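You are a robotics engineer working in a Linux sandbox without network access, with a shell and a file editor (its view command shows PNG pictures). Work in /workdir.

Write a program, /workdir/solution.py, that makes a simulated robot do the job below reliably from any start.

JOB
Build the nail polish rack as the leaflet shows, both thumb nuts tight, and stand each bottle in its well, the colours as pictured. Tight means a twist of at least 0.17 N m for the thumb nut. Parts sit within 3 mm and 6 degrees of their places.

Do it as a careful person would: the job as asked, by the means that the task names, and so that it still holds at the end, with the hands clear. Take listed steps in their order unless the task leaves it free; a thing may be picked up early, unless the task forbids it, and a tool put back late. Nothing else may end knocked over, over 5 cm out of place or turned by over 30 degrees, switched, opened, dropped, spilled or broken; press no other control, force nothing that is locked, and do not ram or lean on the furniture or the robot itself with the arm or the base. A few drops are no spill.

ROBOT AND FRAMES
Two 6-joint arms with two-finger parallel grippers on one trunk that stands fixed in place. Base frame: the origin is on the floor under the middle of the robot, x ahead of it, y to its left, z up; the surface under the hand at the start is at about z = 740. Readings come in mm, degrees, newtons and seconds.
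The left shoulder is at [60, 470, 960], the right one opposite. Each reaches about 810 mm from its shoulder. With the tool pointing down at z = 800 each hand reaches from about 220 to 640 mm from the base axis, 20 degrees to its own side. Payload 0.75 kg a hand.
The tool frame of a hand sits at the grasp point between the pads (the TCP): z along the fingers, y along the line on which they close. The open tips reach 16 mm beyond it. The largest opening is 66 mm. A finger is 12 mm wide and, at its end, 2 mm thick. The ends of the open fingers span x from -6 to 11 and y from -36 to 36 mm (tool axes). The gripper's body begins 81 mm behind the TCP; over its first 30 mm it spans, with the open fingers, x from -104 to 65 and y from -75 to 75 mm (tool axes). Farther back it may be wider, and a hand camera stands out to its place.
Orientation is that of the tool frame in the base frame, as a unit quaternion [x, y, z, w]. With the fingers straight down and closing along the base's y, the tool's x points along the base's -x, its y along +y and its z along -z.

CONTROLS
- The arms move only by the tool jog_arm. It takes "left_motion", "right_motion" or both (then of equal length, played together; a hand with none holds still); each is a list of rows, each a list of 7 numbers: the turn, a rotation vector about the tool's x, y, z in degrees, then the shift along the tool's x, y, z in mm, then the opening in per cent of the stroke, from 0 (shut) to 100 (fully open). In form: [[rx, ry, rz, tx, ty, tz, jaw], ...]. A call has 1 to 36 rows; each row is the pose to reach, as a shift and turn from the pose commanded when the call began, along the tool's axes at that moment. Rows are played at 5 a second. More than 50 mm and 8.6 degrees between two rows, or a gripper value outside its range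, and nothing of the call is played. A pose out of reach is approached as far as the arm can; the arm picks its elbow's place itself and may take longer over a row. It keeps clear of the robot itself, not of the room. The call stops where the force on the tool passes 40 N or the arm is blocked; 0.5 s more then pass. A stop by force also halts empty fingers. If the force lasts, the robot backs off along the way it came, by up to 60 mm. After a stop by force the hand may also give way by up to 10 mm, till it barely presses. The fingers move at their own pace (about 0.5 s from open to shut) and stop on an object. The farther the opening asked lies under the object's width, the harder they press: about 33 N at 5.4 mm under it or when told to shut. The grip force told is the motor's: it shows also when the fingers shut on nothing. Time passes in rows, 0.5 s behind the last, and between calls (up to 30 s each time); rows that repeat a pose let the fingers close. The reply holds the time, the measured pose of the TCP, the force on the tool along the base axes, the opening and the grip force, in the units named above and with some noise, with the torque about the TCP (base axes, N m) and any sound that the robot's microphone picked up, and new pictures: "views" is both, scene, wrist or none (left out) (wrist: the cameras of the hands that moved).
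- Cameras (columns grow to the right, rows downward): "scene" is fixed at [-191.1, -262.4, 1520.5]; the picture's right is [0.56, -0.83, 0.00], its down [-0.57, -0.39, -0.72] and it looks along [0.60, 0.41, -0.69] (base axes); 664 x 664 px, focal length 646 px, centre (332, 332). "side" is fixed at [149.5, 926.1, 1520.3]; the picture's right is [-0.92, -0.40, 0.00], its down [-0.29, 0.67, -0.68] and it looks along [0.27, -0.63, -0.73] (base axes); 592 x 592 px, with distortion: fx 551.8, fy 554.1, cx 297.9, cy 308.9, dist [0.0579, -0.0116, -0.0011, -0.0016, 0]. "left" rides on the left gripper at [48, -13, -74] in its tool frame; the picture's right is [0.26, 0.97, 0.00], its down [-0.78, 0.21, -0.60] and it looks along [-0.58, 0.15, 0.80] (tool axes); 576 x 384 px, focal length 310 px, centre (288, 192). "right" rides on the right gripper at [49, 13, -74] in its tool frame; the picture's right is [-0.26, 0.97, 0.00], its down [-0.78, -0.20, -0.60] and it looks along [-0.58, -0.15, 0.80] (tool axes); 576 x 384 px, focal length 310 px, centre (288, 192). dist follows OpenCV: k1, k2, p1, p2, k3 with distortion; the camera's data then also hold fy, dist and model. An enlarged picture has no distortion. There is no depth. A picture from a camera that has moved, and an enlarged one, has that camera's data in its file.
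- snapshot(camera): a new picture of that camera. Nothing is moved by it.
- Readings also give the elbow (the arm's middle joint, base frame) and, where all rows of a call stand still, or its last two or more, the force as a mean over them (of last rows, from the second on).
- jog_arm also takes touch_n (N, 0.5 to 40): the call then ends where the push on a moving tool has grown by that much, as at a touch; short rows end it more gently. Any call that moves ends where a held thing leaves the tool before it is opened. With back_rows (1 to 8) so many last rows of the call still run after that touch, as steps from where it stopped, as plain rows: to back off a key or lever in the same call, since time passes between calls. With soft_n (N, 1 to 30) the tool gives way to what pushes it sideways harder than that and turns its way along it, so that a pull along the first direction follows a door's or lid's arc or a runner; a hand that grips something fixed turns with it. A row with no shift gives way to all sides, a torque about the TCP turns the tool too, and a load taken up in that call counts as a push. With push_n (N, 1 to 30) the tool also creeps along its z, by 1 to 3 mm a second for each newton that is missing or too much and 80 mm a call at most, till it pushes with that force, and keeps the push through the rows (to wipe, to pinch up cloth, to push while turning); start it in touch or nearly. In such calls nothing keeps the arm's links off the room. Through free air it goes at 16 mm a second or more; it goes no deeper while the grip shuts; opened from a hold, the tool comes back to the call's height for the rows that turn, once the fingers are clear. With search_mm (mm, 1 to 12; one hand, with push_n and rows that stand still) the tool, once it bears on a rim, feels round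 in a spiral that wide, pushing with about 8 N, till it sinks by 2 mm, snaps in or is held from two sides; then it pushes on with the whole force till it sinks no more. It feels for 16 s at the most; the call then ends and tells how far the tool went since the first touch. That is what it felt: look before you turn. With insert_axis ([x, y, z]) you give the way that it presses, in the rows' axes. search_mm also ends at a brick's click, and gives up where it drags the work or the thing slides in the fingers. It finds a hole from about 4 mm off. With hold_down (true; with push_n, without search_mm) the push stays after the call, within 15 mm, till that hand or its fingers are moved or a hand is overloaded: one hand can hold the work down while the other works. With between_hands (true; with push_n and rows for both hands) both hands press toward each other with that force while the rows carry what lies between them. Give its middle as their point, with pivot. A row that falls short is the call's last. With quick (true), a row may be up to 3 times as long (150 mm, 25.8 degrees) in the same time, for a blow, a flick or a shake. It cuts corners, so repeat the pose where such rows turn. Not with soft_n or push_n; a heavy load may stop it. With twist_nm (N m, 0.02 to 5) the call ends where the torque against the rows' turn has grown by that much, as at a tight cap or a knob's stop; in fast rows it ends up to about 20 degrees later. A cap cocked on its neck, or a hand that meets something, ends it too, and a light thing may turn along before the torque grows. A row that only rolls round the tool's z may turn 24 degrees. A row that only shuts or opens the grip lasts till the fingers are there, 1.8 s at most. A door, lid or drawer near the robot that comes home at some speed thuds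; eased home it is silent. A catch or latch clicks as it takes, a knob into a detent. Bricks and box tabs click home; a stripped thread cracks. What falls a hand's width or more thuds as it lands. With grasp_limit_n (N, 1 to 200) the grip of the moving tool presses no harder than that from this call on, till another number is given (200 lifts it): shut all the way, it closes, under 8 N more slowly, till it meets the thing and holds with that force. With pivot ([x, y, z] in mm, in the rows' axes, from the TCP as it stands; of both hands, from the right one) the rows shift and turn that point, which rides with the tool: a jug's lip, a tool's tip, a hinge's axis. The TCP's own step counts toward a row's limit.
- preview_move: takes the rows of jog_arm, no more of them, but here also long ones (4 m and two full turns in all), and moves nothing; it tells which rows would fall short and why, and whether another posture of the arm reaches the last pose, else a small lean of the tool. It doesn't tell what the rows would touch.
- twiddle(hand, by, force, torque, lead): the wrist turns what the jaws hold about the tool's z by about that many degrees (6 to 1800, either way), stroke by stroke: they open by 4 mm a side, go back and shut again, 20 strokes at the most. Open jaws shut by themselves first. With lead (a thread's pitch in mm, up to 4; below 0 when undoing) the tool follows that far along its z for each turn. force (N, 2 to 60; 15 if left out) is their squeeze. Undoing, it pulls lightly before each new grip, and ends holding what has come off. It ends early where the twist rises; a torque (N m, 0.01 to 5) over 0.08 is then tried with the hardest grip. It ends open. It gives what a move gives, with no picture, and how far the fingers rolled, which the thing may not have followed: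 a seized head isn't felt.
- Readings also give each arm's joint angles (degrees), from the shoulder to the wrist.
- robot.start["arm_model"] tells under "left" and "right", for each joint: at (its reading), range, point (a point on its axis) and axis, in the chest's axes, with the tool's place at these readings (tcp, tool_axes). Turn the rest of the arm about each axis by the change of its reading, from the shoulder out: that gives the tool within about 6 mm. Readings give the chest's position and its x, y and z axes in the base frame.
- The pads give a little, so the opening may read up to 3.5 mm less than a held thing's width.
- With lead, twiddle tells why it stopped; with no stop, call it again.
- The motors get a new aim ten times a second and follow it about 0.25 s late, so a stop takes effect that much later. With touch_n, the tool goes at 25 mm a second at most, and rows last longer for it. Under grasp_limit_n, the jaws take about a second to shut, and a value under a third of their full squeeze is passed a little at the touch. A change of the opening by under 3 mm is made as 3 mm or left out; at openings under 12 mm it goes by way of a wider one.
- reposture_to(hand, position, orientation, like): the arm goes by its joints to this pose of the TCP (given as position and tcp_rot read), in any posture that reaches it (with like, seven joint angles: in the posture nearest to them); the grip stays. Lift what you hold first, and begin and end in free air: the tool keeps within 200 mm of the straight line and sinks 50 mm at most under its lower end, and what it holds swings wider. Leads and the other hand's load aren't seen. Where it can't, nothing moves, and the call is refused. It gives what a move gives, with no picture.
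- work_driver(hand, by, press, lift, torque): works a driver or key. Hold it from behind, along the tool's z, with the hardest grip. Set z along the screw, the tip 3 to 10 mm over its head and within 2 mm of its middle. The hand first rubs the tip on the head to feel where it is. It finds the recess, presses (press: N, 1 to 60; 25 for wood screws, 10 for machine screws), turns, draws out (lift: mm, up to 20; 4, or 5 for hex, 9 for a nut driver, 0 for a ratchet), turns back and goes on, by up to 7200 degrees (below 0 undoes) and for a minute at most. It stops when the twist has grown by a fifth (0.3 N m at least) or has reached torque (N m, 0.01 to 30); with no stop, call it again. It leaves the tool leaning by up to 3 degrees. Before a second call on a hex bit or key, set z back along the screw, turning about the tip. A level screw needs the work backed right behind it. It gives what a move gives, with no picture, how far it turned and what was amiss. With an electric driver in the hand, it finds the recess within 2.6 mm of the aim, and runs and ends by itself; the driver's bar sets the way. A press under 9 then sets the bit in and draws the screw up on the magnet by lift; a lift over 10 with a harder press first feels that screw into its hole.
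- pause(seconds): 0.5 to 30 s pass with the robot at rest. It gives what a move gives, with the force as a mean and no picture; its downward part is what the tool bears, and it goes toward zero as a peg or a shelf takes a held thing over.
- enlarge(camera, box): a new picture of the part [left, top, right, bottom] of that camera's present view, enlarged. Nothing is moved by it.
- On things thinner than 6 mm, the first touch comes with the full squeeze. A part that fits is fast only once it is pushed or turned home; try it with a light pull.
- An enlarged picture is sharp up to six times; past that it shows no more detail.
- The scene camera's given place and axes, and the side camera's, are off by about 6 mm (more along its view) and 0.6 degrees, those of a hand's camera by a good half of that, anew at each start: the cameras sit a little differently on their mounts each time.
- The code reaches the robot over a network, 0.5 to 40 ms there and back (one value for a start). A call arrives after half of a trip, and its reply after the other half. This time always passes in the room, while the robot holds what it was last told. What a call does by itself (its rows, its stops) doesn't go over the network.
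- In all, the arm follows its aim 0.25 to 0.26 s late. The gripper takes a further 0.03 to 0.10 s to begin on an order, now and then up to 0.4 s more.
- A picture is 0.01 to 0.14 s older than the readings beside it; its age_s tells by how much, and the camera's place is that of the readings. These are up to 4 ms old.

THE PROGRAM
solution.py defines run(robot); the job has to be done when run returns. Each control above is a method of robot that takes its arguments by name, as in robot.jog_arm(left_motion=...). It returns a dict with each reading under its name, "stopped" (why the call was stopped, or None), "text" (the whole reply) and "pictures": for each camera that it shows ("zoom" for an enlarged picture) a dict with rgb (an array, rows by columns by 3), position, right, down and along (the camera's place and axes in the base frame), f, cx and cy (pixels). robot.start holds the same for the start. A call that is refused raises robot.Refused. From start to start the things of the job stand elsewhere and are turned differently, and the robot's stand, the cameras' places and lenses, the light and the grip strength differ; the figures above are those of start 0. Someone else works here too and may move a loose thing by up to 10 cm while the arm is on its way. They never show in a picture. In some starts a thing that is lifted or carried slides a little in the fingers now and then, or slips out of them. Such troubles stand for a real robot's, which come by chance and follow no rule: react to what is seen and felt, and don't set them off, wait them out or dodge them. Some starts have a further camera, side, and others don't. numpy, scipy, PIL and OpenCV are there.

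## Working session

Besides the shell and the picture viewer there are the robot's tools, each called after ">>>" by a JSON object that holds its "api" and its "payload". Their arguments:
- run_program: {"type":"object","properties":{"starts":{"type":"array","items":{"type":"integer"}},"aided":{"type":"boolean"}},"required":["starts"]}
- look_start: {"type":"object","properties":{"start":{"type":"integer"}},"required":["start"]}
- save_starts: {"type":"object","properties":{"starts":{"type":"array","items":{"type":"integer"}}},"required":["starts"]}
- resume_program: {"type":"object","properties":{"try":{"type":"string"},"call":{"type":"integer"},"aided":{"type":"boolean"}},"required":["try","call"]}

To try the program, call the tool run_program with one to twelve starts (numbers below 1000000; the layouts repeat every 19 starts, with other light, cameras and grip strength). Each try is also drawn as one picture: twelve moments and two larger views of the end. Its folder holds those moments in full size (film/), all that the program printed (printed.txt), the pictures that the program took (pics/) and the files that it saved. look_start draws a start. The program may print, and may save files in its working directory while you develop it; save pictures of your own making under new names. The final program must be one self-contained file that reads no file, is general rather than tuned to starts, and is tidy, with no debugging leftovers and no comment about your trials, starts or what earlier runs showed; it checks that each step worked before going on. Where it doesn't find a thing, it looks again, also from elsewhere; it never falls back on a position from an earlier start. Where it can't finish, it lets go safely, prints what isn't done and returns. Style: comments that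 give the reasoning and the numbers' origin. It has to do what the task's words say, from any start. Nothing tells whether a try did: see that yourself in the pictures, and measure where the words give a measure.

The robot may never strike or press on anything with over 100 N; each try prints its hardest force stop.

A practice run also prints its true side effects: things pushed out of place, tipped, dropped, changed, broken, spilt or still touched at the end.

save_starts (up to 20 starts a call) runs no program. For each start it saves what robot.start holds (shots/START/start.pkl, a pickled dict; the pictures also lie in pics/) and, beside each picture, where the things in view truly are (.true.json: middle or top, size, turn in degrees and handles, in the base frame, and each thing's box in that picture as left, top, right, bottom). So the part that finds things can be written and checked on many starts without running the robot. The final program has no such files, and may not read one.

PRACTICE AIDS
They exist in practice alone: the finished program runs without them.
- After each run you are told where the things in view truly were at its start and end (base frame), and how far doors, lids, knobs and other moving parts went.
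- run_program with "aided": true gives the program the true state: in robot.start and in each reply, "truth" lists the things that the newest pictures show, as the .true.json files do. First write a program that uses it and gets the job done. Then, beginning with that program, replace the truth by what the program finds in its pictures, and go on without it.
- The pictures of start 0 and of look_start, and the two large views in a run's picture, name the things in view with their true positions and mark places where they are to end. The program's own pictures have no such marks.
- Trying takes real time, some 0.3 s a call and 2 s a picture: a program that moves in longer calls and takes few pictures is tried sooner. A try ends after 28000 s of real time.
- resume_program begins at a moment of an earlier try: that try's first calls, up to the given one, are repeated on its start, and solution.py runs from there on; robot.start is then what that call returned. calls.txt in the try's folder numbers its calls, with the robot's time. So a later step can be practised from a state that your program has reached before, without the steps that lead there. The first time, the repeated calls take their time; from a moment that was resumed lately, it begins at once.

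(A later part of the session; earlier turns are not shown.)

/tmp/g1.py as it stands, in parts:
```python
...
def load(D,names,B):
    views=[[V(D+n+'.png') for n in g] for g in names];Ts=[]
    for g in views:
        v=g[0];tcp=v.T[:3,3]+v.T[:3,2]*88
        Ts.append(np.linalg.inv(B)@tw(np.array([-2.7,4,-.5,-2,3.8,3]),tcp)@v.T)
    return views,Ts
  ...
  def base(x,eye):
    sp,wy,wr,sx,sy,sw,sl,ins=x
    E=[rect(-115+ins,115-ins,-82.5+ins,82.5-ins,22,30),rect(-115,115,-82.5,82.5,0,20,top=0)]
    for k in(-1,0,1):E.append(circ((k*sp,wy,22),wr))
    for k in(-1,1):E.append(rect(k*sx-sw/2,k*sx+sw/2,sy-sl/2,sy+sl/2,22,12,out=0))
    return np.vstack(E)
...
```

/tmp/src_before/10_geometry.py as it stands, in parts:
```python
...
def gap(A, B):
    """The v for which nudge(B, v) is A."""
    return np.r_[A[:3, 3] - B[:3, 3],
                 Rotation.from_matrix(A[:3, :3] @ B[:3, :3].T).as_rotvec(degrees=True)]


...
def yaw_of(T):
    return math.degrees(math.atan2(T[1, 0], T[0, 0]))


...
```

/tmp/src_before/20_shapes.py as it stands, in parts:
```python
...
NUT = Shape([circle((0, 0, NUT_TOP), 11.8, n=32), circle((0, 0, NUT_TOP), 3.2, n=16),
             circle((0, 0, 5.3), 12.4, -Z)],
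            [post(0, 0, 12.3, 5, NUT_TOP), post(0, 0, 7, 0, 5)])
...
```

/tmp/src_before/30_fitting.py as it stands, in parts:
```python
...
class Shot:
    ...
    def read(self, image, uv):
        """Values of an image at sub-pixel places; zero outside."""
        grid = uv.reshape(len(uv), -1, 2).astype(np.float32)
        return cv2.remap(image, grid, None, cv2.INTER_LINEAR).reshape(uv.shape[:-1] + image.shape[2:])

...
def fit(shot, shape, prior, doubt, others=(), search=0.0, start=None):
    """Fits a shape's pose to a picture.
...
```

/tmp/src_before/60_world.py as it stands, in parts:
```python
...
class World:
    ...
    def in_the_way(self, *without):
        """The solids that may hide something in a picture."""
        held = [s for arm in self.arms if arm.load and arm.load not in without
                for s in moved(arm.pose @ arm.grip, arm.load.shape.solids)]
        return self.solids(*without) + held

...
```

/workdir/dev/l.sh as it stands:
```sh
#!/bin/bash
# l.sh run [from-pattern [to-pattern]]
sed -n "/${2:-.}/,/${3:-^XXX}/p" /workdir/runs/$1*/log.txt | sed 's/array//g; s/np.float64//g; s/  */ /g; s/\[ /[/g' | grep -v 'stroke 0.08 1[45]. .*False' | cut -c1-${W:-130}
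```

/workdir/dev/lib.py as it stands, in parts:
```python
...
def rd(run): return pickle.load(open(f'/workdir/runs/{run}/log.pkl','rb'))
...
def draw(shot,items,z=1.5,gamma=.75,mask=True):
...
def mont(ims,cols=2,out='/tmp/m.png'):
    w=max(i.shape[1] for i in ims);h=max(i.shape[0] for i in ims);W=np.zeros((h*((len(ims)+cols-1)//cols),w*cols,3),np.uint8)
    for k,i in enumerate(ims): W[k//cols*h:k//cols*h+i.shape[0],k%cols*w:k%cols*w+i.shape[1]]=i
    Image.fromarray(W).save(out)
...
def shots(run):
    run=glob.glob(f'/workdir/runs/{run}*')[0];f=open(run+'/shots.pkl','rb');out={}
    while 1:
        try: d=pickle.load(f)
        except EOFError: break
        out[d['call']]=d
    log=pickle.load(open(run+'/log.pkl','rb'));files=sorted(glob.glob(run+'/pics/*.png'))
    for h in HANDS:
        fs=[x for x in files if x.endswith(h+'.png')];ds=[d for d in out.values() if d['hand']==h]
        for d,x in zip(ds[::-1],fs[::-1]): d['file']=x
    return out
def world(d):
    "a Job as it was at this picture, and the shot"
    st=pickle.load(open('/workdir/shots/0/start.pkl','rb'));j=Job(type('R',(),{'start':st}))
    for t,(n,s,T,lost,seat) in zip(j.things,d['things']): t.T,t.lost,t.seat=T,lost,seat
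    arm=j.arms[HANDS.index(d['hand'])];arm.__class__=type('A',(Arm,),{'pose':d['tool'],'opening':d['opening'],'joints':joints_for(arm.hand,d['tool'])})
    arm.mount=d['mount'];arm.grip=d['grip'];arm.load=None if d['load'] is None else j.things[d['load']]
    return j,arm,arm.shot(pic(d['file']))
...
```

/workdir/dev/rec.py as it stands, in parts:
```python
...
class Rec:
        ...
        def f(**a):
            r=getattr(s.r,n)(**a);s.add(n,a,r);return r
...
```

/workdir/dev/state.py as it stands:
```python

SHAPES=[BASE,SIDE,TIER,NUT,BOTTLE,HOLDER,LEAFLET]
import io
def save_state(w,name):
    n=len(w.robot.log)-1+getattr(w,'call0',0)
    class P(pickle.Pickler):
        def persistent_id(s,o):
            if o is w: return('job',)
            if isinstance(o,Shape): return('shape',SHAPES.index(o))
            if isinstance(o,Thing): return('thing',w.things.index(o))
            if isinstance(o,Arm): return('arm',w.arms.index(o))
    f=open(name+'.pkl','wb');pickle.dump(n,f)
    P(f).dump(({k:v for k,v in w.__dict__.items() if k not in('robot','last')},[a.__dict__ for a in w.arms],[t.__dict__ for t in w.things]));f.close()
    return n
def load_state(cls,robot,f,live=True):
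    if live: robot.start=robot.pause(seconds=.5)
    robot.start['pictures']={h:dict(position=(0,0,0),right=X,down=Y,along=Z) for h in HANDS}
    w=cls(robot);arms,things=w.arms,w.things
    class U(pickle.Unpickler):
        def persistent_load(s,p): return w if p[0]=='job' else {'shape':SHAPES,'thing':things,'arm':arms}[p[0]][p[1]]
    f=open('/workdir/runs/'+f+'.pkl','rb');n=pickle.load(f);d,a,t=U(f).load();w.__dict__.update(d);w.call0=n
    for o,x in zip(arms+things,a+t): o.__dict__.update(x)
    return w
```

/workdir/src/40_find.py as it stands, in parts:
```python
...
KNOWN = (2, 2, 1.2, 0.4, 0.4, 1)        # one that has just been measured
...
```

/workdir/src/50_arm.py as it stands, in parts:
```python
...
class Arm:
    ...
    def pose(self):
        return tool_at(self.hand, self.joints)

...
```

```bash
cd /workdir; ls runs | tail -9; echo ---62; dev/l.sh 031_start62 '==== 6' | head -40; echo ---64; dev/l.sh 031_start64 | grep -v stroke | head -90
```

```text
030_start41
031_start58
031_start62
031_start64
031_start65
031_start67
031_start69
031_start71
031_start75
---62
[298c 569s] ==== 6 blue bottle
[298c 569s] pick right blue bottle 0 [519.8 -272.2]
[307c 587s] put_down right [362.5 -60. ]
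 grip 0.88 68 [0.2 0.5 -0.8 -0.6 0.5 0. ]
[314c 600s] pick left blue bottle -10 [363.9 -58.2]
 grip 0.86 57 [1.2 0.5 1. -0.4 0.8 -0.1]
 grip 0.91 61 [-0.8 -0.1 2.3 0.4 0.4 0.1]
entered blue bottle [-0.2 0.6 0.7 1.1 1.1 0.1] -9.3 [-2.6, 2.8, 1.3]
home -3.6 [3.8, -3.8, 1.7]
misfit blue bottle 0.88 78 [-0.1 0.1 -0.8 0.6 0.6 0. ]
[333c 637s] ==== 7 purple bottle
[344c 661s] pick right purple bottle 30 [348.5 -313. ]
 grip 0.76 65 [-1.9 0.4 -1.8 -0.3 -2.5 0.2]
 grip 0.74 63 [4.4 -0.4 -2.2 0.4 6.2 -0.2]
entered purple bottle [-2.5 -4.6 10.1 -5.3 2.6 -0.2] 0.1 [-3.1, -6.2, 5.3]
 grip 0.8 67 [-0.5 0.3 0.2 -0.3 -0.7 0.2]
701 s: the rack is not where it was
[370c 704s] find_lost ['base']
 grip 0.75 64 [-1.6 -0.3 0.6 0.3 -2.6 -0.2]
726 s: the rack is not where it was
[377c 730s] find_lost ['base']
 grip 0.79 67 [-0.3 0. 0.2 0. -0.5 -0. ]
 grip 0.68 57 [1.3 0.2 -0.8 -0.3 1.9 0.2]
entered purple bottle [-1.2 -0.4 10.2 -1.4 1. 0.3] 0.2 [0.7, 0.2, 6.9]
 grip 0.71 60 [1.1 0.1 -0.7 -0.1 1.5 0.1]
772 s: the rack is not where it was
[400c 776s] find_lost ['base']
 grip 0.77 64 [-0.4 -0. 0.9 -0. -0. 0. ]
798 s: the rack is not where it was
[407c 802s] find_lost ['base']
 grip 0.75 62 [-0.5 0. 0. -0. -0.9 0. ]
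824 s: the rack is not where it was
[414c 828s] find_lost ['base']
 grip 0.8 66 [0.3 -0.1 0.1 0.1 0.5 -0. ]
850 s: the rack is not where it was
Not done: purple bottle, black bottle, orange bottle, yellow bottle, green bottle, red bottle, pink bottle, white bottle
[421c 854s] put_down right [337.5 -172.5]
 grip 0.7 58 [-0.1 -0.2 -0.1 0.1 -0.2 -0.1]
[430c 877s] END
---64
[0c 0s] ==== survey 
[45c 78s] lost [] [0.7 0.1 0.2 -4. 1.2 -0.8] [-1.3 -0.4 0.1 4.9 -0.4 -1.1]
[45c 78s] ==== place_base 
[45c 78s] pick left thumb nut 0 [296.4 35. ]
113 s: the thumb nut is not where it was
[49c 115s] find_lost ['thumb nut']
[51c 118s] pick left thumb nut 0 [276. 83.]
[57c 138s] put_down left [410. 447.5]
 grip 0.79 38 [-1.5 0.1 -0.7 0.2 -0. -0. ]
[64c 150s] pick left thumb nut 0 [478.5 134.2]
[73c 163s] put_down left [437.5 517.5]
 grip 0.82 41 [-0.2 0.1 0.4 0.2 0.6 -0. ]
[80c 176s] slide_base [464.4 -56.5] 177 -> [370. 160.] 177
slide [-51.7 214.3 -0.8] [-0.6 -1. -0.5] -2.842170943040401e-14 0.9464285714285714 53 13.4 [7.9, -6.2, -2.1]
slide [-3.9 213.6 -1.2] [-0.7 -1. -0.6] -0.21772117411347836 0.9464285714285714 53 13.4 [6.2, -3.9, -0.4]
slide [4.3 174.3 2. ] [-0.8 -1.2 -0.2] -0.2890193600520945 0.9473684210526315 54 13.4 [2.5, -8.4, -1.3]
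slide [3. 124.7 1.4] [-0.8 -1.3 -0.1] 0.6570333460225868 0.9649122807017544 55 13.4 [1.9, -8.8, -1.1]
slide [3.5 75.3 1.2] [-0.8 -1.5 0. ] 0.8406126501074027 0.9649122807017544 55 13.4 [2.0, -8.4, -2.5]
slide [2.8 27.8 1. ] [-0.8 -1.5 0.2] 0.8815604274664111 0.9473684210526315 54 13.4 [2.6, -6.1, -2.3]
slide [2.2 4.8 1.8] [-0.8 -1.7 0.6] 0.8245298549893221 0.9298245614035088 53 13.4 [0.8, -6.2, -0.2]
[105c 220s] slid [368.5 156. ] 175 False
[105c 220s] ==== 0 side
[115c 237s] pick left side 10 [588.6 256.5]
 grip 0.9 87 [-0.6 -0. 0.3 0.1 0.3 0.2]
 grip 0.95 92 [3. 0.2 -1.7 -0.2 3.1 0.1]
entered side [-0.8 2. 4.1 2.9 -0.7 0. ] -5.6 [-5.5, 2.2, 0.4]
home -0.1 [-1.5, 3.3, 13.1]
misfit side 0.88 106 [-0.2 0. -0.3 0.1 0.1 0.2]
[138c 273s] ==== 1 side
[138c 273s] pick left side 10 [580.9 191. ]
 grip 0.83 79 [-0.1 -1. 0.2 0.9 1.1 -0.2]
 grip 0.91 85 [3.1 0.6 -1.9 -0.5 3.3 0.4]
entered side [-0.8 2.5 5.1 2.8 -1. -0.4] -4.7 [-2.2, 2.0, -0.3]
home 0.2 [-3.6, 10.5, 23.0]
misfit side 0.88 100 [-0.2 0.3 0.2 0.2 0.1 -0. ]
[157c 308s] ==== 2 tier
[157c 308s] pick left tier 0 [515.3 487.6]
 grip 0.95 125 [-1. 0.1 -0.1 -0.2 0.2 -0. ]
 grip 0.86 113 [0. 0. -0. -0.2 0. 0. ]
entered tier [-1. 1. 10.4 0.8 0.6 -0.2] -4.3 [-1.9, 0.5, -0.7]
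home -0.9 [-2.1, 2.5, 11.9]
misfit tier 0.99 138 [0.2 -0.2 -0.5 0.3 0. -0.1]
[178c 344s] ==== 3 tier
[178c 344s] pick left tier 0 [465. 332.]
355 s: the left arm was stopped: stopped in row 6 (left hand): the held thing left the tool; the commanded pose is now the measure
[187c 358s] find_lost ['tier']
[190c 362s] pick left tier 0 [466.7 310.8]
 grip 0.92 123 [-1.3 0.2 -0.2 -0.2 0.3 -0.2]
 grip 0.93 124 [-0.1 0. 0.1 -0.1 -0.1 -0. ]
entered tier [0.1 0.2 22.5 1.1 0.7 -0.2] -5.0 [1.0, -1.0, 0.2]
home 0.2 [1.8, 0.8, 16.3]
misfit tier 0.99 118 [0.4 -0.2 -0.5 0.2 0.1 -0.1]
[209c 394s] ==== 4 thumb nut
[209c 394s] pick left thumb nut 0 [412.2 446.1]
 grip 0.94 44 [-1.2 0.1 0.8 -0.1 1. 0. ]
 grip 0.91 43 [-0.1 0. 0.1 -0.1 -0.3 0. ]
entered thumb nut [1.5 -1. 10.9 0.1 -0.1 -0.1] 0.1 [-1.0, 1.3, 8.0]
 grip 0.96 45 [0.1 0. -0. -0.1 0.2 0. ]
 grip 0.91 43 [0.2 -0. 0. 0. 1.2 -0. ]
entered thumb nut [-0.3 -0. 6.3 -0.6 0.3 -0.1] -4.5 [-5.9, 6.4, 1.7]
misfit thumb nut 0.88 51 [0.1 0.9 -0.3 -0. 0. 0. ]
[308c 551s] ==== 5 thumb nut
[308c 551s] pick left thumb nut 0 [439.5 517.8]
568 s: the left arm was stopped: stopped in row 6 (left hand): the held thing left the tool; the commanded pose is now the measure
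[320c 571s] find_lost ['thumb nut']
[323c 575s] pick left thumb nut 0 [414.3 463.5]
579 s: the thumb nut is not where it was
[326c 582s] find_lost ['thumb nut']
[328c 585s] pick left thumb nut 0 [413.4 462.7]
590 s: the thumb nut is not where it was
[331c 592s] find_lost ['thumb nut']
[333c 596s] pick left thumb nut 0 [413.3 462.6]
600 s: the thumb nut is not where it was
[336c 602s] find_lost ['thumb nut']
[338c 606s] pick left thumb nut 0 [413.3 462.8]
611 s: the thumb nut is not where it was
[341c 613s] find_lost ['thumb nut']
[343c 617s] pick left thumb nut 0 [413.4 462.7]
621 s: the thumb nut is not where it was
Not done: thumb nut, blue bottle, purple bottle, black bottle, orange bottle, yellow bottle, green bottle, red bottle, pink bottle
[348c 628s] END
```

```bash
cd /workdir; cat > /tmp/a.py <<'EOF'
exec(open('/workdir/dev/lib.py').read())
S=shots('031_start64');ims=[]
for c,d in S.items():
    if c in(310,311,312,313,314,322,325,326,327,328) or (178<c<193):
        print(c,d['by'],[(t['name'],t['centre'],t.get('foot_top_z'),t.get('yaw'),t.get('tilt')) for t in d['truth'] if ('nut' in t['name'] and c>300) or ('tier' in t['name'] and c<200)])
print([t for t in S[max(S)]['truth'] if 'nut' in t['name']])
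L=rd('031_start64')
for k in list(range(183,188))+list(range(315,321)):
    n,a,d,_=L[k];print(k,n,len(a.get('left_motion',[])),d.get('left_position'),d.get('left_opening'),d.get('left_gripper_force'),d.get('stopped'),d['text'][-120:] if d.get('stopped') else '')
d=S[max(S)];j,arm,sh=world(d);p=[t for t in j.parts if t.shape is NUT][1]
for c in sorted(S)[-2:]:
    j,arm,sh=world(S[c]);p=[t for t in j.parts if t.shape is NUT and t.seat is None][0];ims.append(draw(sh,[(NUT,p.T)]))
mont(ims)
EOF
python3 /tmp/a.py
```

```text
180 ['fetch', 'pick', 'pick'] [('rack tier', [470.0, 325.0, 749.0], [740.0, 758.0], 0.0, 0), ('rack tier', [371.0, 154.0, 801.0], [792.0, 810.0], -6.0, 0)]
190 ['find_lost', 'find_lost', 'look'] [('rack tier', [470.0, 304.0, 749.0], [740.0, 758.0], 9.0, 0), ('rack tier', [371.0, 154.0, 801.0], [792.0, 810.0], -6.0, 0)]
192 ['fetch', 'pick', 'pick'] [('rack tier', [470.0, 304.0, 749.0], [740.0, 758.0], 9.0, 0), ('rack tier', [371.0, 154.0, 801.0], [792.0, 810.0], -6.0, 0)]
311 ['fetch', 'pick', 'pick'] [('thumb nut', [444.0, 512.0, 746.0], [740.0, 753.0], 80.0, 0), ('thumb nut', [460.0, 98.0, 862.0], [856.0, 869.0], -74.0, 0)]
325 ['fetch', 'pick', 'pick'] [('thumb nut', [419.0, 457.0, 746.0], [740.0, 753.0], -111.0, 180), ('thumb nut', [460.0, 98.0, 862.0], [856.0, 869.0], -74.0, 0)]
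328 ['find_lost', 'find_lost', 'look'] [('thumb nut', [419.0, 457.0, 746.0], [740.0, 753.0], -111.0, 180), ('thumb nut', [460.0, 98.0, 862.0], [856.0, 869.0], -74.0, 0)]
[{'name': 'thumb nut', 'centre': [419.0, 457.0, 746.0], 'size': [25.0, 25.0, 13.0], 'yaw': -111.0, 'tilt': 180, 'foot_top_z': [740.0, 753.0]}, {'name': 'thumb nut', 'centre': [460.0, 98.0, 862.0], 'size': [25.0, 25.0, 13.0], 'yaw': -74.0, 'tilt': 0, 'foot_top_z': [856.0, 869.0]}]
183 jog_arm 2 [471.8, 324.4, 759.6] 43.5 33.0 None 
184 jog_arm 4 [471.0, 324.4, 783.0] 43.5 32.9 None 
185 jog_arm 19 [469.6, 322.8, 904.9] 0.0 25.7 stopped in row 6 (left hand): the held thing left the tool; the commanded pose is now the measured one  [0.0, 0.0, 1.0]]
stopped in row 6 (left hand): the held thing left the tool; the commanded pose is now the measured one
186 jog_arm 2 [469.5, 322.8, 904.8] 14.1 0.0 None 
187 jog_arm 8 [470.8, 322.7, 957.7] 14.1 0.0 None 
315 jog_arm 3 [444.9, 515.3, 760.8] 48.3 0.0 None 
316 jog_arm 2 [444.6, 515.7, 760.7] 23.4 32.6 None 
317 jog_arm 4 [445.7, 515.0, 787.7] 23.4 33.1 None 
318 jog_arm 26 [447.9, 512.5, 907.0] 0.0 25.5 stopped in row 6 (left hand): the held thing left the tool; the commanded pose is now the measured one  [0.0, 0.0, 1.0]]
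stopped in row 6 (left hand): the held thing left the tool; the commanded pose is now the measured one
319 jog_arm 2 [448.0, 512.3, 907.0] 14.1 0.0 None 
320 jog_arm 8 [448.6, 512.6, 962.1] 14.1 0.0 None 
```

View /tmp/m.png

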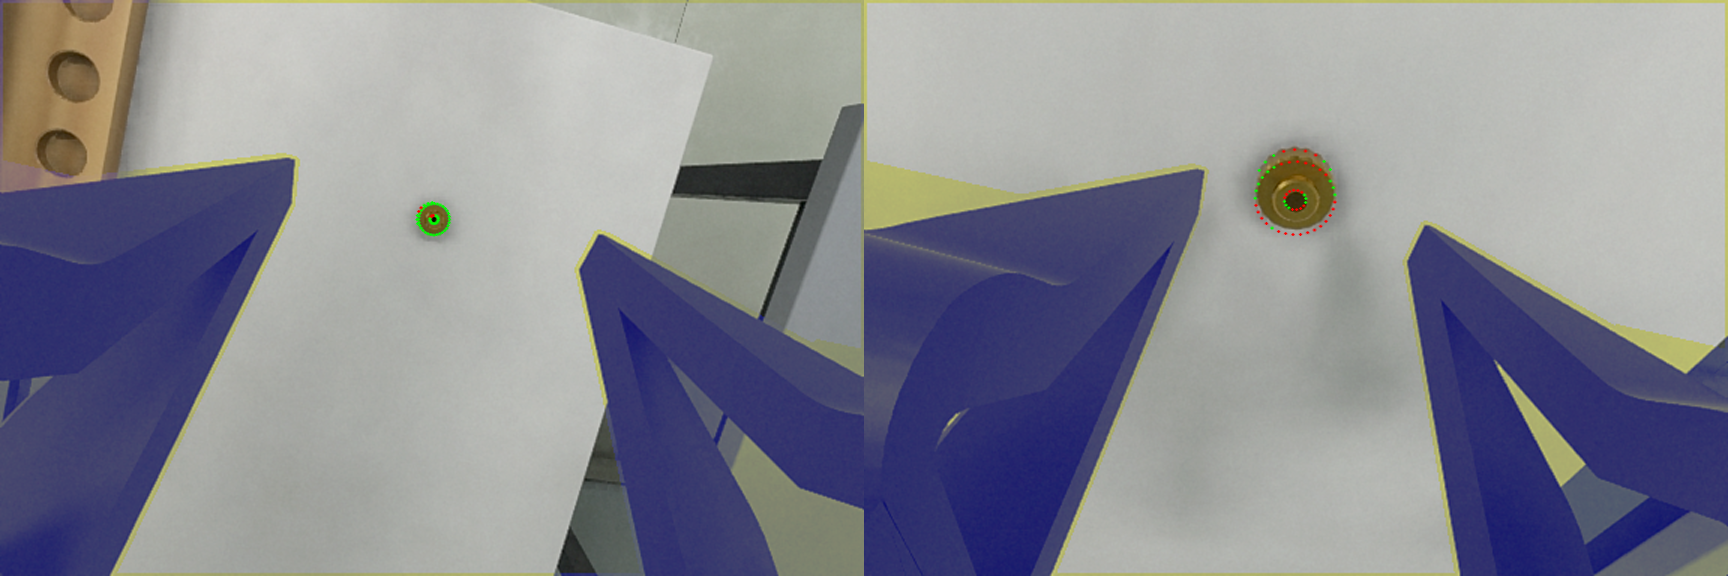

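```bash
cd /workdir; echo ---71; dev/l.sh 031_start71 '==== 9' | head -40;  echo ---65; dev/l.sh 031_start65 '==== 8' '==== 11'| head -70; echo ---67; dev/l.sh 031_start67 '==== place_base' '==== 6'| grep -v -e stroke -e '^ grip' | cut -c1-100| head -70
```

```text
---71
[454c 877s] ==== 9 orange bottle
[454c 877s] pick right orange bottle 0 [472.2 -493.4]
 grip 0.88 66 [0.6 -1.2 0.6 1.1 0.7 0. ]
 grip 0.59 33 [-24.7 -0.7 1.2 -0.1 -16.8 -0. ]
entered orange bottle [22.4 4.9 -1.7 4.5 -15.8 0.1] -11.7 [0.0, -3.4, 4.2]
911 s: the way is out of reach
 grip 0.64 35 [0.5 -0.3 0.4 0.2 0.3 0. ]
 grip 0.6 34 [0.4 0.3 1.2 -0.3 1. -0.1]
entered orange bottle [-2.4 -3.1 1.7 -1. -0.8 0.5] -8.3 [-2.3, -2.7, 5.2]
home 1.8 [-0.9, -1.9, 13.2]
misfit orange bottle 0.46 36 [1.7 -1. -1.2 -0.9 1.1 -0. ]
misfit orange bottle 0.44 34 [1.5 -1.3 -1.3 -0.9 1.1 -0. ]
misfit orange bottle 0.44 35 [1.3 -1.4 -1.8 -1.1 0.9 -0. ]
misfit orange bottle 0.45 35 [1.3 -1.8 -1.5 -1. 1. -0. ]
misfit orange bottle 0.33 31 [-0.4 -0.2 1.8 -0.3 -3.9 0. ]
971 s: the orange bottle is not in its place
[504c 974s] find_lost ['orange bottle']
1065 s: not to be seen: orange bottle
[554c 1065s] find_lost ['orange bottle']
1166 s: not to be seen: orange bottle
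[604c 1166s] find_lost ['orange bottle']
1271 s: not to be seen: orange bottle
[654c 1271s] find_lost ['orange bottle']
1372 s: not to be seen: orange bottle
Not done: orange bottle, yellow bottle, green bottle, red bottle, pink bottle, white bottle
[705c 1383s] END
---65
[362c 702s] ==== 8 black bottle
[373c 726s] pick right black bottle 30 [398. -208.9]
 grip 0.73 67 [-0.5 0.6 -0.4 -0.5 -1.3 0.3]
 grip 0.72 66 [0.4 -0.2 -0.7 0.2 0.3 -0.1]
entered black bottle [0.1 -0.8 6.3 -1.6 0.6 0.4] -3.7 [0.1, -0.3, 0.4]
home 1.5 [4.0, 5.1, 0.6]
misfit black bottle 0.83 50 [-0.1 0.4 -0.7 -0.5 0.6 0. ]
[399c 767s] ==== 9 orange bottle
[399c 767s] pick right orange bottle 20 [661.8 -274.2]
[413c 788s] put_down right [300. -50.]
 grip 0.85 79 [-0.4 -0.3 0.6 0.2 -0. -0.1]
[420c 804s] pick left orange bottle 0 [301.1 -48.2]
 grip 0.88 65 [0.1 1. -1.1 -0.9 -0.1 -0. ]
 grip 0.88 64 [-0.1 -0. -0.4 -0.2 -0.3 -0. ]
entered orange bottle [-0.9 0.7 4.5 0.4 -0. 0. ] -5.5 [0.2, -0.5, 0.1]
home 0.7 [-2.0, 0.9, 17.7]
misfit orange bottle 0.87 82 [0.2 -0.8 1.7 -0.1 -0.8 -0. ]
[442c 843s] ==== 10 yellow bottle
[442c 843s] pick right yellow bottle 30 [531.5 -188.8]
 grip 0.82 73 [0.1 0.3 -0.6 -0.3 0.4 0.2]
 grip 0.84 75 [-0.1 -0.1 0. 0.1 -0.1 -0. ]
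entered yellow bottle [0.9 -0.3 8.6 -0.9 0.8 0.2] -1.4 [-4.1, -7.8, 1.3]
 grip 0.76 68 [0.5 0. -0.1 -0. 0.6 0. ]
 grip 0.79 70 [0.2 -0.1 -0.1 0.1 0.2 -0. ]
entered yellow bottle [-0.5 -1.5 8.5 -0.8 0.9 0.2] -1.5 [0.5, 1.2, 1.5]
 grip 0.8 71 [-0.6 -0. 0.4 0. -0.4 -0. ]
 grip 0.82 73 [-0. -0.1 -0.3 0.1 -0.3 -0. ]
entered yellow bottle [0.7 1.3 8.6 -0.2 0.3 0.4] -1.4 [-5.0, -8.4, 1.2]
 grip 0.79 70 [0.3 0. -0.1 0. 0.3 -0. ]
942 s: something holds the right arm up
 grip 0.78 69 [-0. 0. 0. -0. -0.1 0. ]
951 s: something holds the right arm up
 grip 0.8 72 [-0.3 -0.1 0.5 0. 0.2 -0. ]
 grip 0.8 72 [0.1 -0.1 -0.4 0.1 -0.5 -0. ]
entered yellow bottle [0.8 1.2 10.8 -0.2 0.5 0.3] 0.8 [-2.8, -5.7, 0.2]
 grip 0.78 69 [0.2 0. -0. -0. 0.3 0. ]
 grip 0.82 74 [-0.2 -0.1 0. 0. -0.3 -0. ]
entered yellow bottle [-0.3 0.8 11.9 -0.2 1.1 0.3] 1.9 [-3.5, -4.7, -0.7]
 grip 0.79 71 [0.2 0. 0.1 -0. 0.4 0. ]
 grip 0.8 72 [-0.2 -0. 0.2 -0. -0.2 0. ]
entered yellow bottle [-0. -0.6 9.3 -0.3 0.6 0.1] -0.7 [-4.2, -6.5, 0.1]
 grip 0.78 70 [0.3 0. -0.1 0. 0.4 -0. ]
 grip 0.87 78 [-0.3 -0.1 -0.2 0.1 -0.8 -0. ]
entered yellow bottle [2. -2.3 11. -0. 0.3 0.3] 1.0 [-2.6, -5.3, 1.8]
 grip 0.78 70 [0.3 0.1 0.2 -0.1 0.7 0. ]
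 grip 0.83 75 [-0.2 -0.1 0.1 0. -0.2 -0. ]
entered yellow bottle [0.1 -0. 9.3 -0.4 0.9 0.3] -0.7 [-2.9, -6.6, 0.1]
 grip 0.78 69 [0.2 0. -0.1 -0. 0. 0. ]
 grip 0.87 77 [-0.1 -0.1 -0.2 0.1 -0.3 -0. ]
entered yellow bottle [1.6 0. 12.4 -0. 0.7 0. ] 2.4 [-0.4, -3.0, 1.2]
 grip 0.81 73 [0.1 0.1 0.3 -0.1 0.5 0. ]
 grip 0.83 74 [0. -0.1 -0.3 0. -0.4 -0. ]
entered yellow bottle [-0. 1.9 12.8 0.1 0.6 0.1] 2.8 [-1.8, -4.5, -0.3]
[622c 1102s] put_down right [340. -47.5]
 grip 0.76 68 [-0.6 0.2 1.3 -0.2 0.6 0.1]
1117 s: the yellow bottle does not go in
[630c 1119s] pick left yellow bottle 10 [340.2 -44.9]
 grip 0.91 75 [0.1 -0.6 -0.7 0.7 0.3 -0.1]
 grip 0.88 72 [-0.4 -0.1 -0.6 0. -0.9 -0. ]
entered yellow bottle [-1.3 0.3 5.3 0.5 -0.4 -0. ] -4.7 [-1.0, -0.8, 1.5]
home 1.1 [-1.1, 1.5, 17.7]
misfit yellow bottle 0.89 83 [0.3 -1.1 2. -0.4 -1.2 0. ]
[657c 1162s] ==== 11 green bottle
---67
[45c 77s] ==== place_base 
[45c 77s] find_lost ['pink bottle']
[66c 127s] pick left black bottle 0 [256.6 -21.6]
[74c 146s] put_down left [365. 287.5]
[81c 159s] pick left thumb nut 0 [285.7 53.9]
173 s: the fingers have missed the thumb nut
[88c 175s] pick left thumb nut 0 [285.9 52.9]
182 s: the thumb nut is not where it was
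[91c 184s] find_lost ['thumb nut']
[93c 188s] pick left thumb nut 0 [268.6 1.5]
[99c 207s] put_down left [310. 225.]
[106c 218s] slide_base [500.2 88.7] -166 -> [360. 88.7] -166
slide [-95.8 -1.4 -0.2] [0. -0.5 -0.1] 0.0 0.9344262295081968 57 13.2 [7.0, -2.8, -0.5]
slide [-48.6 -0.8 -0.2] [0. -0.5 -0.2] -0.07242937695062324 0.9672131147540983 59 13.2 [6.1, -2.6, -
slide [-2.1 0.5 -0.2] [0. -0.6 -0.2] -0.12401243604747947 0.9661016949152542 57 13.2 [6.2, -3.6, -2.
[124c 248s] slid [361.5 88.6] -166 False
[124c 248s] slide_base [361.5 88.6] -166 -> [360. 110.] -154
slide [3.1 2. 0.6] [0. -0.5 -0.2] 0.0 0.9583333333333334 23 13.2 [4.0, -6.2, -1.6]
[137c 270s] slid [356.7 109. ] -154 False
[137c 270s] ==== 0 side
[147c 288s] pick left side 0 [485.4 314.9]
entered side [-2.2 4.7 9.2 5. 1.8 0.1] 1.2 [-3.7, 2.6, 2.7]
entered side [-2. 3.8 9.6 4.8 1.8 -0.1] 1.5 [-4.2, 1.5, 3.5]
entered side [-1.3 2.1 3.7 2.4 0.3 0.5] -6.5 [-4.0, 1.9, 0.8]
home 0.1 [-4.5, 4.0, 18.5]
misfit side 0.8 70 [-0.3 0.4 0.7 0.3 0. 0.3]
[188c 361s] ==== 1 side
[188c 361s] pick left side 0 [508.2 252.9]
entered side [-1.9 3.7 7.4 4.8 1.9 0.2] -0.7 [-1.4, 3.4, 3.5]
entered side [-2.1 2.5 3.2 2. 1.1 -0.6] -7.0 [-1.8, 2.5, 0.3]
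home 0.1 [-3.7, 5.3, 13.2]
misfit side 0.87 110 [-0.2 0.4 -0.1 0.4 0.1 0.1]
[219c 416s] ==== 2 tier
[219c 416s] pick left tier 0 [340.5 425.2]
431 s: the rack is not where it was
[228c 435s] find_lost ['base']
457 s: the rack is not where it was
[235c 461s] find_lost ['base']
entered tier [-1.1 1. 9. 0.6 0.9 -0. ] -5.9 [0.3, -1.2, -0.1]
home -0.5 [-1.1, 2.3, 16.2]
misfit tier 0.97 132 [0.2 -0.1 -0.5 0.3 -0. -0. ]
[250c 499s] ==== 3 tier
[250c 499s] pick left tier 0 [498.3 570.2]
entered tier [-0.4 0.7 23.3 0.6 0.5 0.2] -5.2 [0.1, 0.3, 1.0]
home -0.8 [-1.6, 2.6, 9.2]
misfit tier 0.93 113 [0.5 -0.2 -0.5 -0.1 -0.2 -0.1]
[268c 534s] ==== 4 thumb nut
[268c 534s] pick left thumb nut 0 [310.9 223.7]
entered thumb nut [-0.1 0.5 6.4 0.7 0.9 0.2] -4.4 [-5.0, 4.8, 2.4]
misfit thumb nut 0.79 46 [0.1 0.5 0.6 1.1 0.1 -0. ]
[325c 651s] ==== 5 thumb nut
[325c 651s] pick left thumb nut 0 [241.2 266.5]
entered thumb nut [2.3 0. 10.6 1.6 0.2 -0.1] -0.2 [-3.8, 5.6, 0.0]
entered thumb nut [1.8 -0.6 10.9 1.1 0.3 0. ] 0.1 [-1.4, 3.3, -0.3]
entered thumb nut [1.5 0.2 11. 1.4 0.4 -0.1] 0.2 [-3.2, 3.8, 2.1]
entered thumb nut [1.9 0.4 10.9 2. 0.4 -0. ] 0.1 [-2.0, 4.0, 1.4]
entered thumb nut [3.2 0.5 11. 1.3 0.3 -0.4] 0.2 [-3.4, 6.5, 0.9]
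entered thumb nut [2.1 -2.8 11.3 1.2 0.3 -0.1] 0.5 [-0.9, 2.1, 0.6]
entered thumb nut [1.2 0.5 10.7 1.2 0.3 -0.1] -0.1 [-1.8, 3.4, 1.2]
[454c 817s] put_down left [302.5 245. ]
830 s: the thumb nut does not go in
[462c 832s] pick left thumb nut 0 [306.2 241.4]
entered thumb nut [2.4 0.2 10.9 1.5 0.1 -0.2] 0.1 [-4.4, 7.2, 0.8]
entered thumb nut [2.6 -1.2 11.9 1. 0.1 -0.1] 1.1 [-1.5, 4.0, -0.7]
entered thumb nut [1.8 0.1 10.8 1.4 0.2 -0.1] -0.0 [-3.1, 5.0, -1.4]
entered thumb nut [1.8 -0.1 10.9 1.4 -0. -0.1] 0.1 [-3.0, 5.9, -0.1]
entered thumb nut [3.2 0.5 11. 1.4 0.2 -0.1] 0.2 [-2.2, 5.7, 1.5]
entered thumb nut [3. -2.7 11.3 1.1 0.2 -0.1] 0.5 [0.3, 1.0, 3.5]
entered thumb nut [0.9 0.7 8.7 1.4 0.4 -0.1] -2.1 [-3.7, 4.5, -0.7]
misfit thumb nut 0.86 50 [0.4 0.5 -0.1 -0.4 0.2 -0. ]
```

```bash
cd /workdir; cat > /tmp/a.py <<'EOF'
exec(open('/workdir/dev/lib.py').read())
ims=[]
for run,cs in (('031_start62',[367,374]),('031_start67',None),('031_start75',None)):
    S=shots(run);keys=sorted(S);L=rd(run)
    lost=[k for a,k in zip(keys[1:],keys) if S[a]['things'][0][3] and not S[k]['things'][0][3]]
    for c in lost[:2]:
        j,arm,sh=world(S[c]);shape,parts=j.rack;o=j.in_the_way(*parts);f=fit(sh,shape,j.base.T,KNOWN,o,5)
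        tb=[t for t in S[c]['truth'] if t['name']=='rack base']
        print(run,c,S[c]['by'],round(f.share,2),f.count,gap(f.T,j.base.T),j.base.T[:2,3],yaw_of(j.base.T),[(t['centre'],t['yaw']) for t in tb])
        ims.append(draw(sh,[(shape,f.T,o)],z=1.2))
mont(ims)
EOF
python3 /tmp/a.py
```

```text
031_start62 369 ['attempt', 'do', 'insert'] 0.63 38 [ 0.49 -0.4  -0.1  -0.05 -0.03  0.27] [307.09 100.7 ] -88.32993322255808 [([312.0, 101.0, 751.0], -88.0)]
031_start62 376 ['attempt', 'do', 'insert'] 0.57 39 [ 0.59 -0.13 -0.24 -0.04 -0.1  -0.01] [307.11 100.54] -88.01271723978999 [([312.0, 101.0, 751.0], -88.0)]
031_start67 227 ['attempt', 'do', 'insert'] 0.09 6 [-0.63  1.34 -0.45  0.02  0.04 -0.12] [355.42 110.76] -153.61111060287817 [([355.0, 110.0, 751.0], -154.0)]
031_start67 234 ['attempt', 'do', 'insert'] 0.17 10 [-0.21  2.47  0.46 -0.16 -0.1   0.89] [354.83 111.25] -153.7948608873656 [([355.0, 110.0, 751.0], -154.0)]
031_start75 134 ['attempt', 'do', 'insert'] 1.0 18 [ 0.5   0.02  0.1  -0.   -0.01  0.03] [340.59 128.72] -90.8528998639124 [([342.0, 130.0, 751.0], -91.0)]
```

View /tmp/m.png

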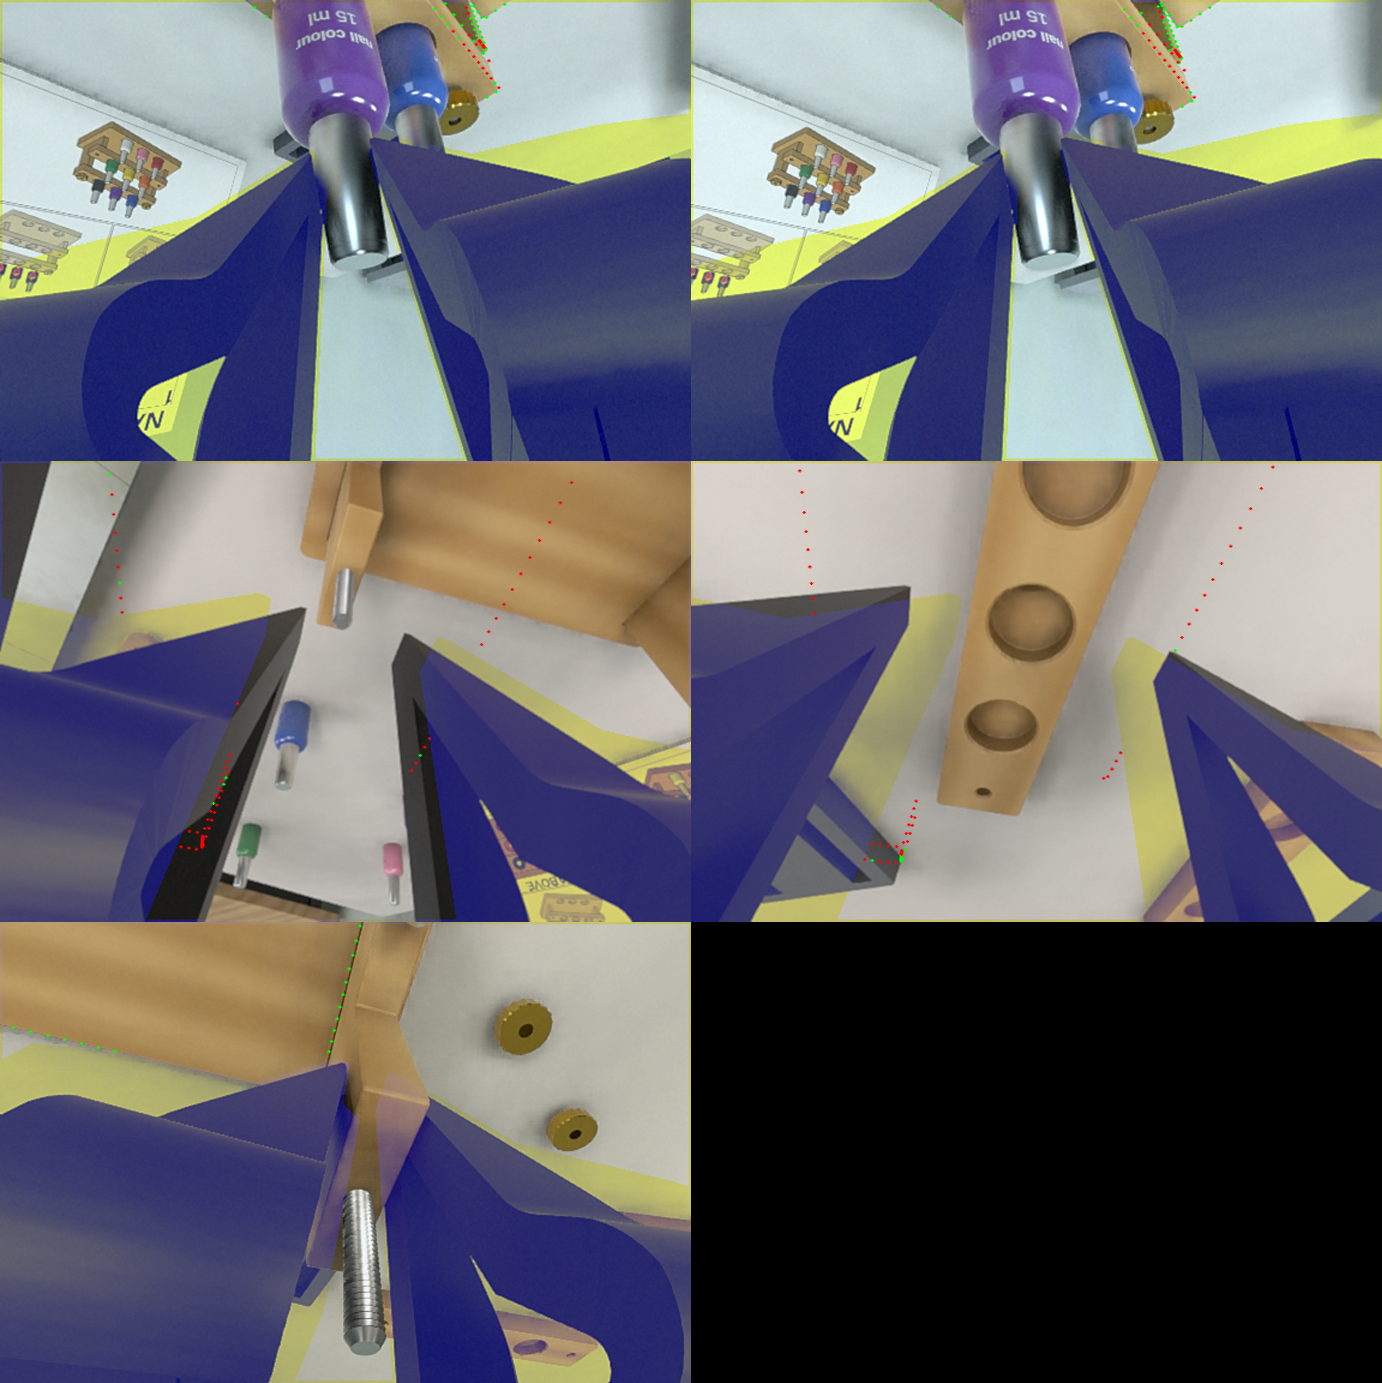

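```bash
cd /workdir; for r in 62 67 71; do ls runs/031_start$r/pics/*.png | wc -l; grep -c snapshot runs/031_start$r/calls.txt; ls runs/031_start$r/pics/*.png | sed 's/.*\///' | tail -4 | tr '\n' ' '; done; echo; cat runs/031_start67/pics/$(ls runs/031_start67/pics | grep json | grep -v true | tail -1); ls runs/031_start67; df -h /workdir | tail -1; du -sh runs
```

```text
90
86
460_right.png 464_left.png 468_right.png 472_right.png 169
165
986_left.png 991_left.png 996_left.png 999_right.png 192
188
753_left.png 755_left.png 757_left.png 759_left.png 
{"position": [460.9, -149.5, 878.4], "right": [-0.2577, 0.9553, 0.1447], "down": [0.4283, -0.0213, 0.9034], "along": [0.8661, 0.2948, -0.4037], "f": 309.6, "cx": 288.0, "cy": 192.0, "age_s": 0.051}calls.txt
film
film.png
log.pkl
log.txt
pics
printed.txt
s_0.pkl
s_1.pkl
s_10.pkl
s_11.pkl
s_12.pkl
s_13.pkl
s_14.pkl
s_2.pkl
s_3.pkl
s_4.pkl
s_5.pkl
s_6.pkl
s_7.pkl
s_8.pkl
s_9.pkl
s_inspect.pkl
s_place_base.pkl
s_survey.pkl
shots.pkl
solution.py
/dev/vda        252G  2.6G   79G   4% /
921M	runs
```

```bash
cd /workdir; sed -i "s|files=sorted(glob.glob(run+'/pics/\*.png'))|files=sorted(glob.glob(run+'/pics/*.png'),key=lambda f:int(os.path.basename(f).split('_')[0]))|" dev/lib.py
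cat > /tmp/a.py <<'EOF'
exec(open('/workdir/dev/lib.py').read())
ims=[]
def show(run,c,z=1):
    S=shots(run);j,arm,sh=world(S[c]);shape,parts=j.rack;o=j.in_the_way(*parts);f=fit(sh,shape,j.base.T,KNOWN,o,5)
    it=[(shape,f.T,o)]+([(arm.load.shape,arm.pose@arm.grip)] if arm.load else [])
    print(run,c,S[c]['by'],round(f.share,2),f.count,[(t['centre'],t['tilt']) for t in S[c]['truth'] if arm.load and t['name'].split()[0]==arm.load.name.split()[0]],arm.load and (arm.pose@arm.grip)[:3,3],arm.opening)
    ims.append(draw(sh,it,z=z,mask=False))
show('031_start67',227)
S=shots('031_start71');print([c for c in S if 454<c<500])
for c in [c for c in S if 454<c<500][1:5]: show('031_start71',c)
S=shots('031_start65');print([c for c in S if 442<c<500])
for c in [c for c in S if 442<c<500][2:3]: show('031_start65',c)
mont(ims,3)
EOF
python3 /tmp/a.py
```

```text
031_start67 227 ['attempt', 'do', 'insert'] 0.64 32 [] [350.8  121.42 832.74] 43.6
[456, 463, 474, 477, 490, 495, 499]
031_start71 463 ['attempt', 'do', 'insert'] 0.93 162 [([344.0, 26.0, 874.0], 1)] [340.42  29.99 835.29] 13.9
031_start71 474 ['attempt', 'do', 'insert'] 0.88 44 [([346.0, 23.0, 839.0], 2)] [342.21  25.65 799.93] 13.9
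031_start71 477 ['attempt', 'do', 'insert'] 0.8 320 [([358.0, 26.0, 874.0], 14)] [340.35  25.12 828.03] 13.9
031_start71 490 ['attempt', 'do', 'insert'] 0.77 253 [([356.0, 24.0, 849.0], 13)] [339.27  23.84 802.9 ] 13.9
[445, 451, 464, 467, 480, 483, 496, 499]
031_start65 464 ['attempt', 'do', 'insert'] 0.75 122 [([341.0, 128.0, 847.0], 1)] [339.8  130.49 808.82] 14.3
```

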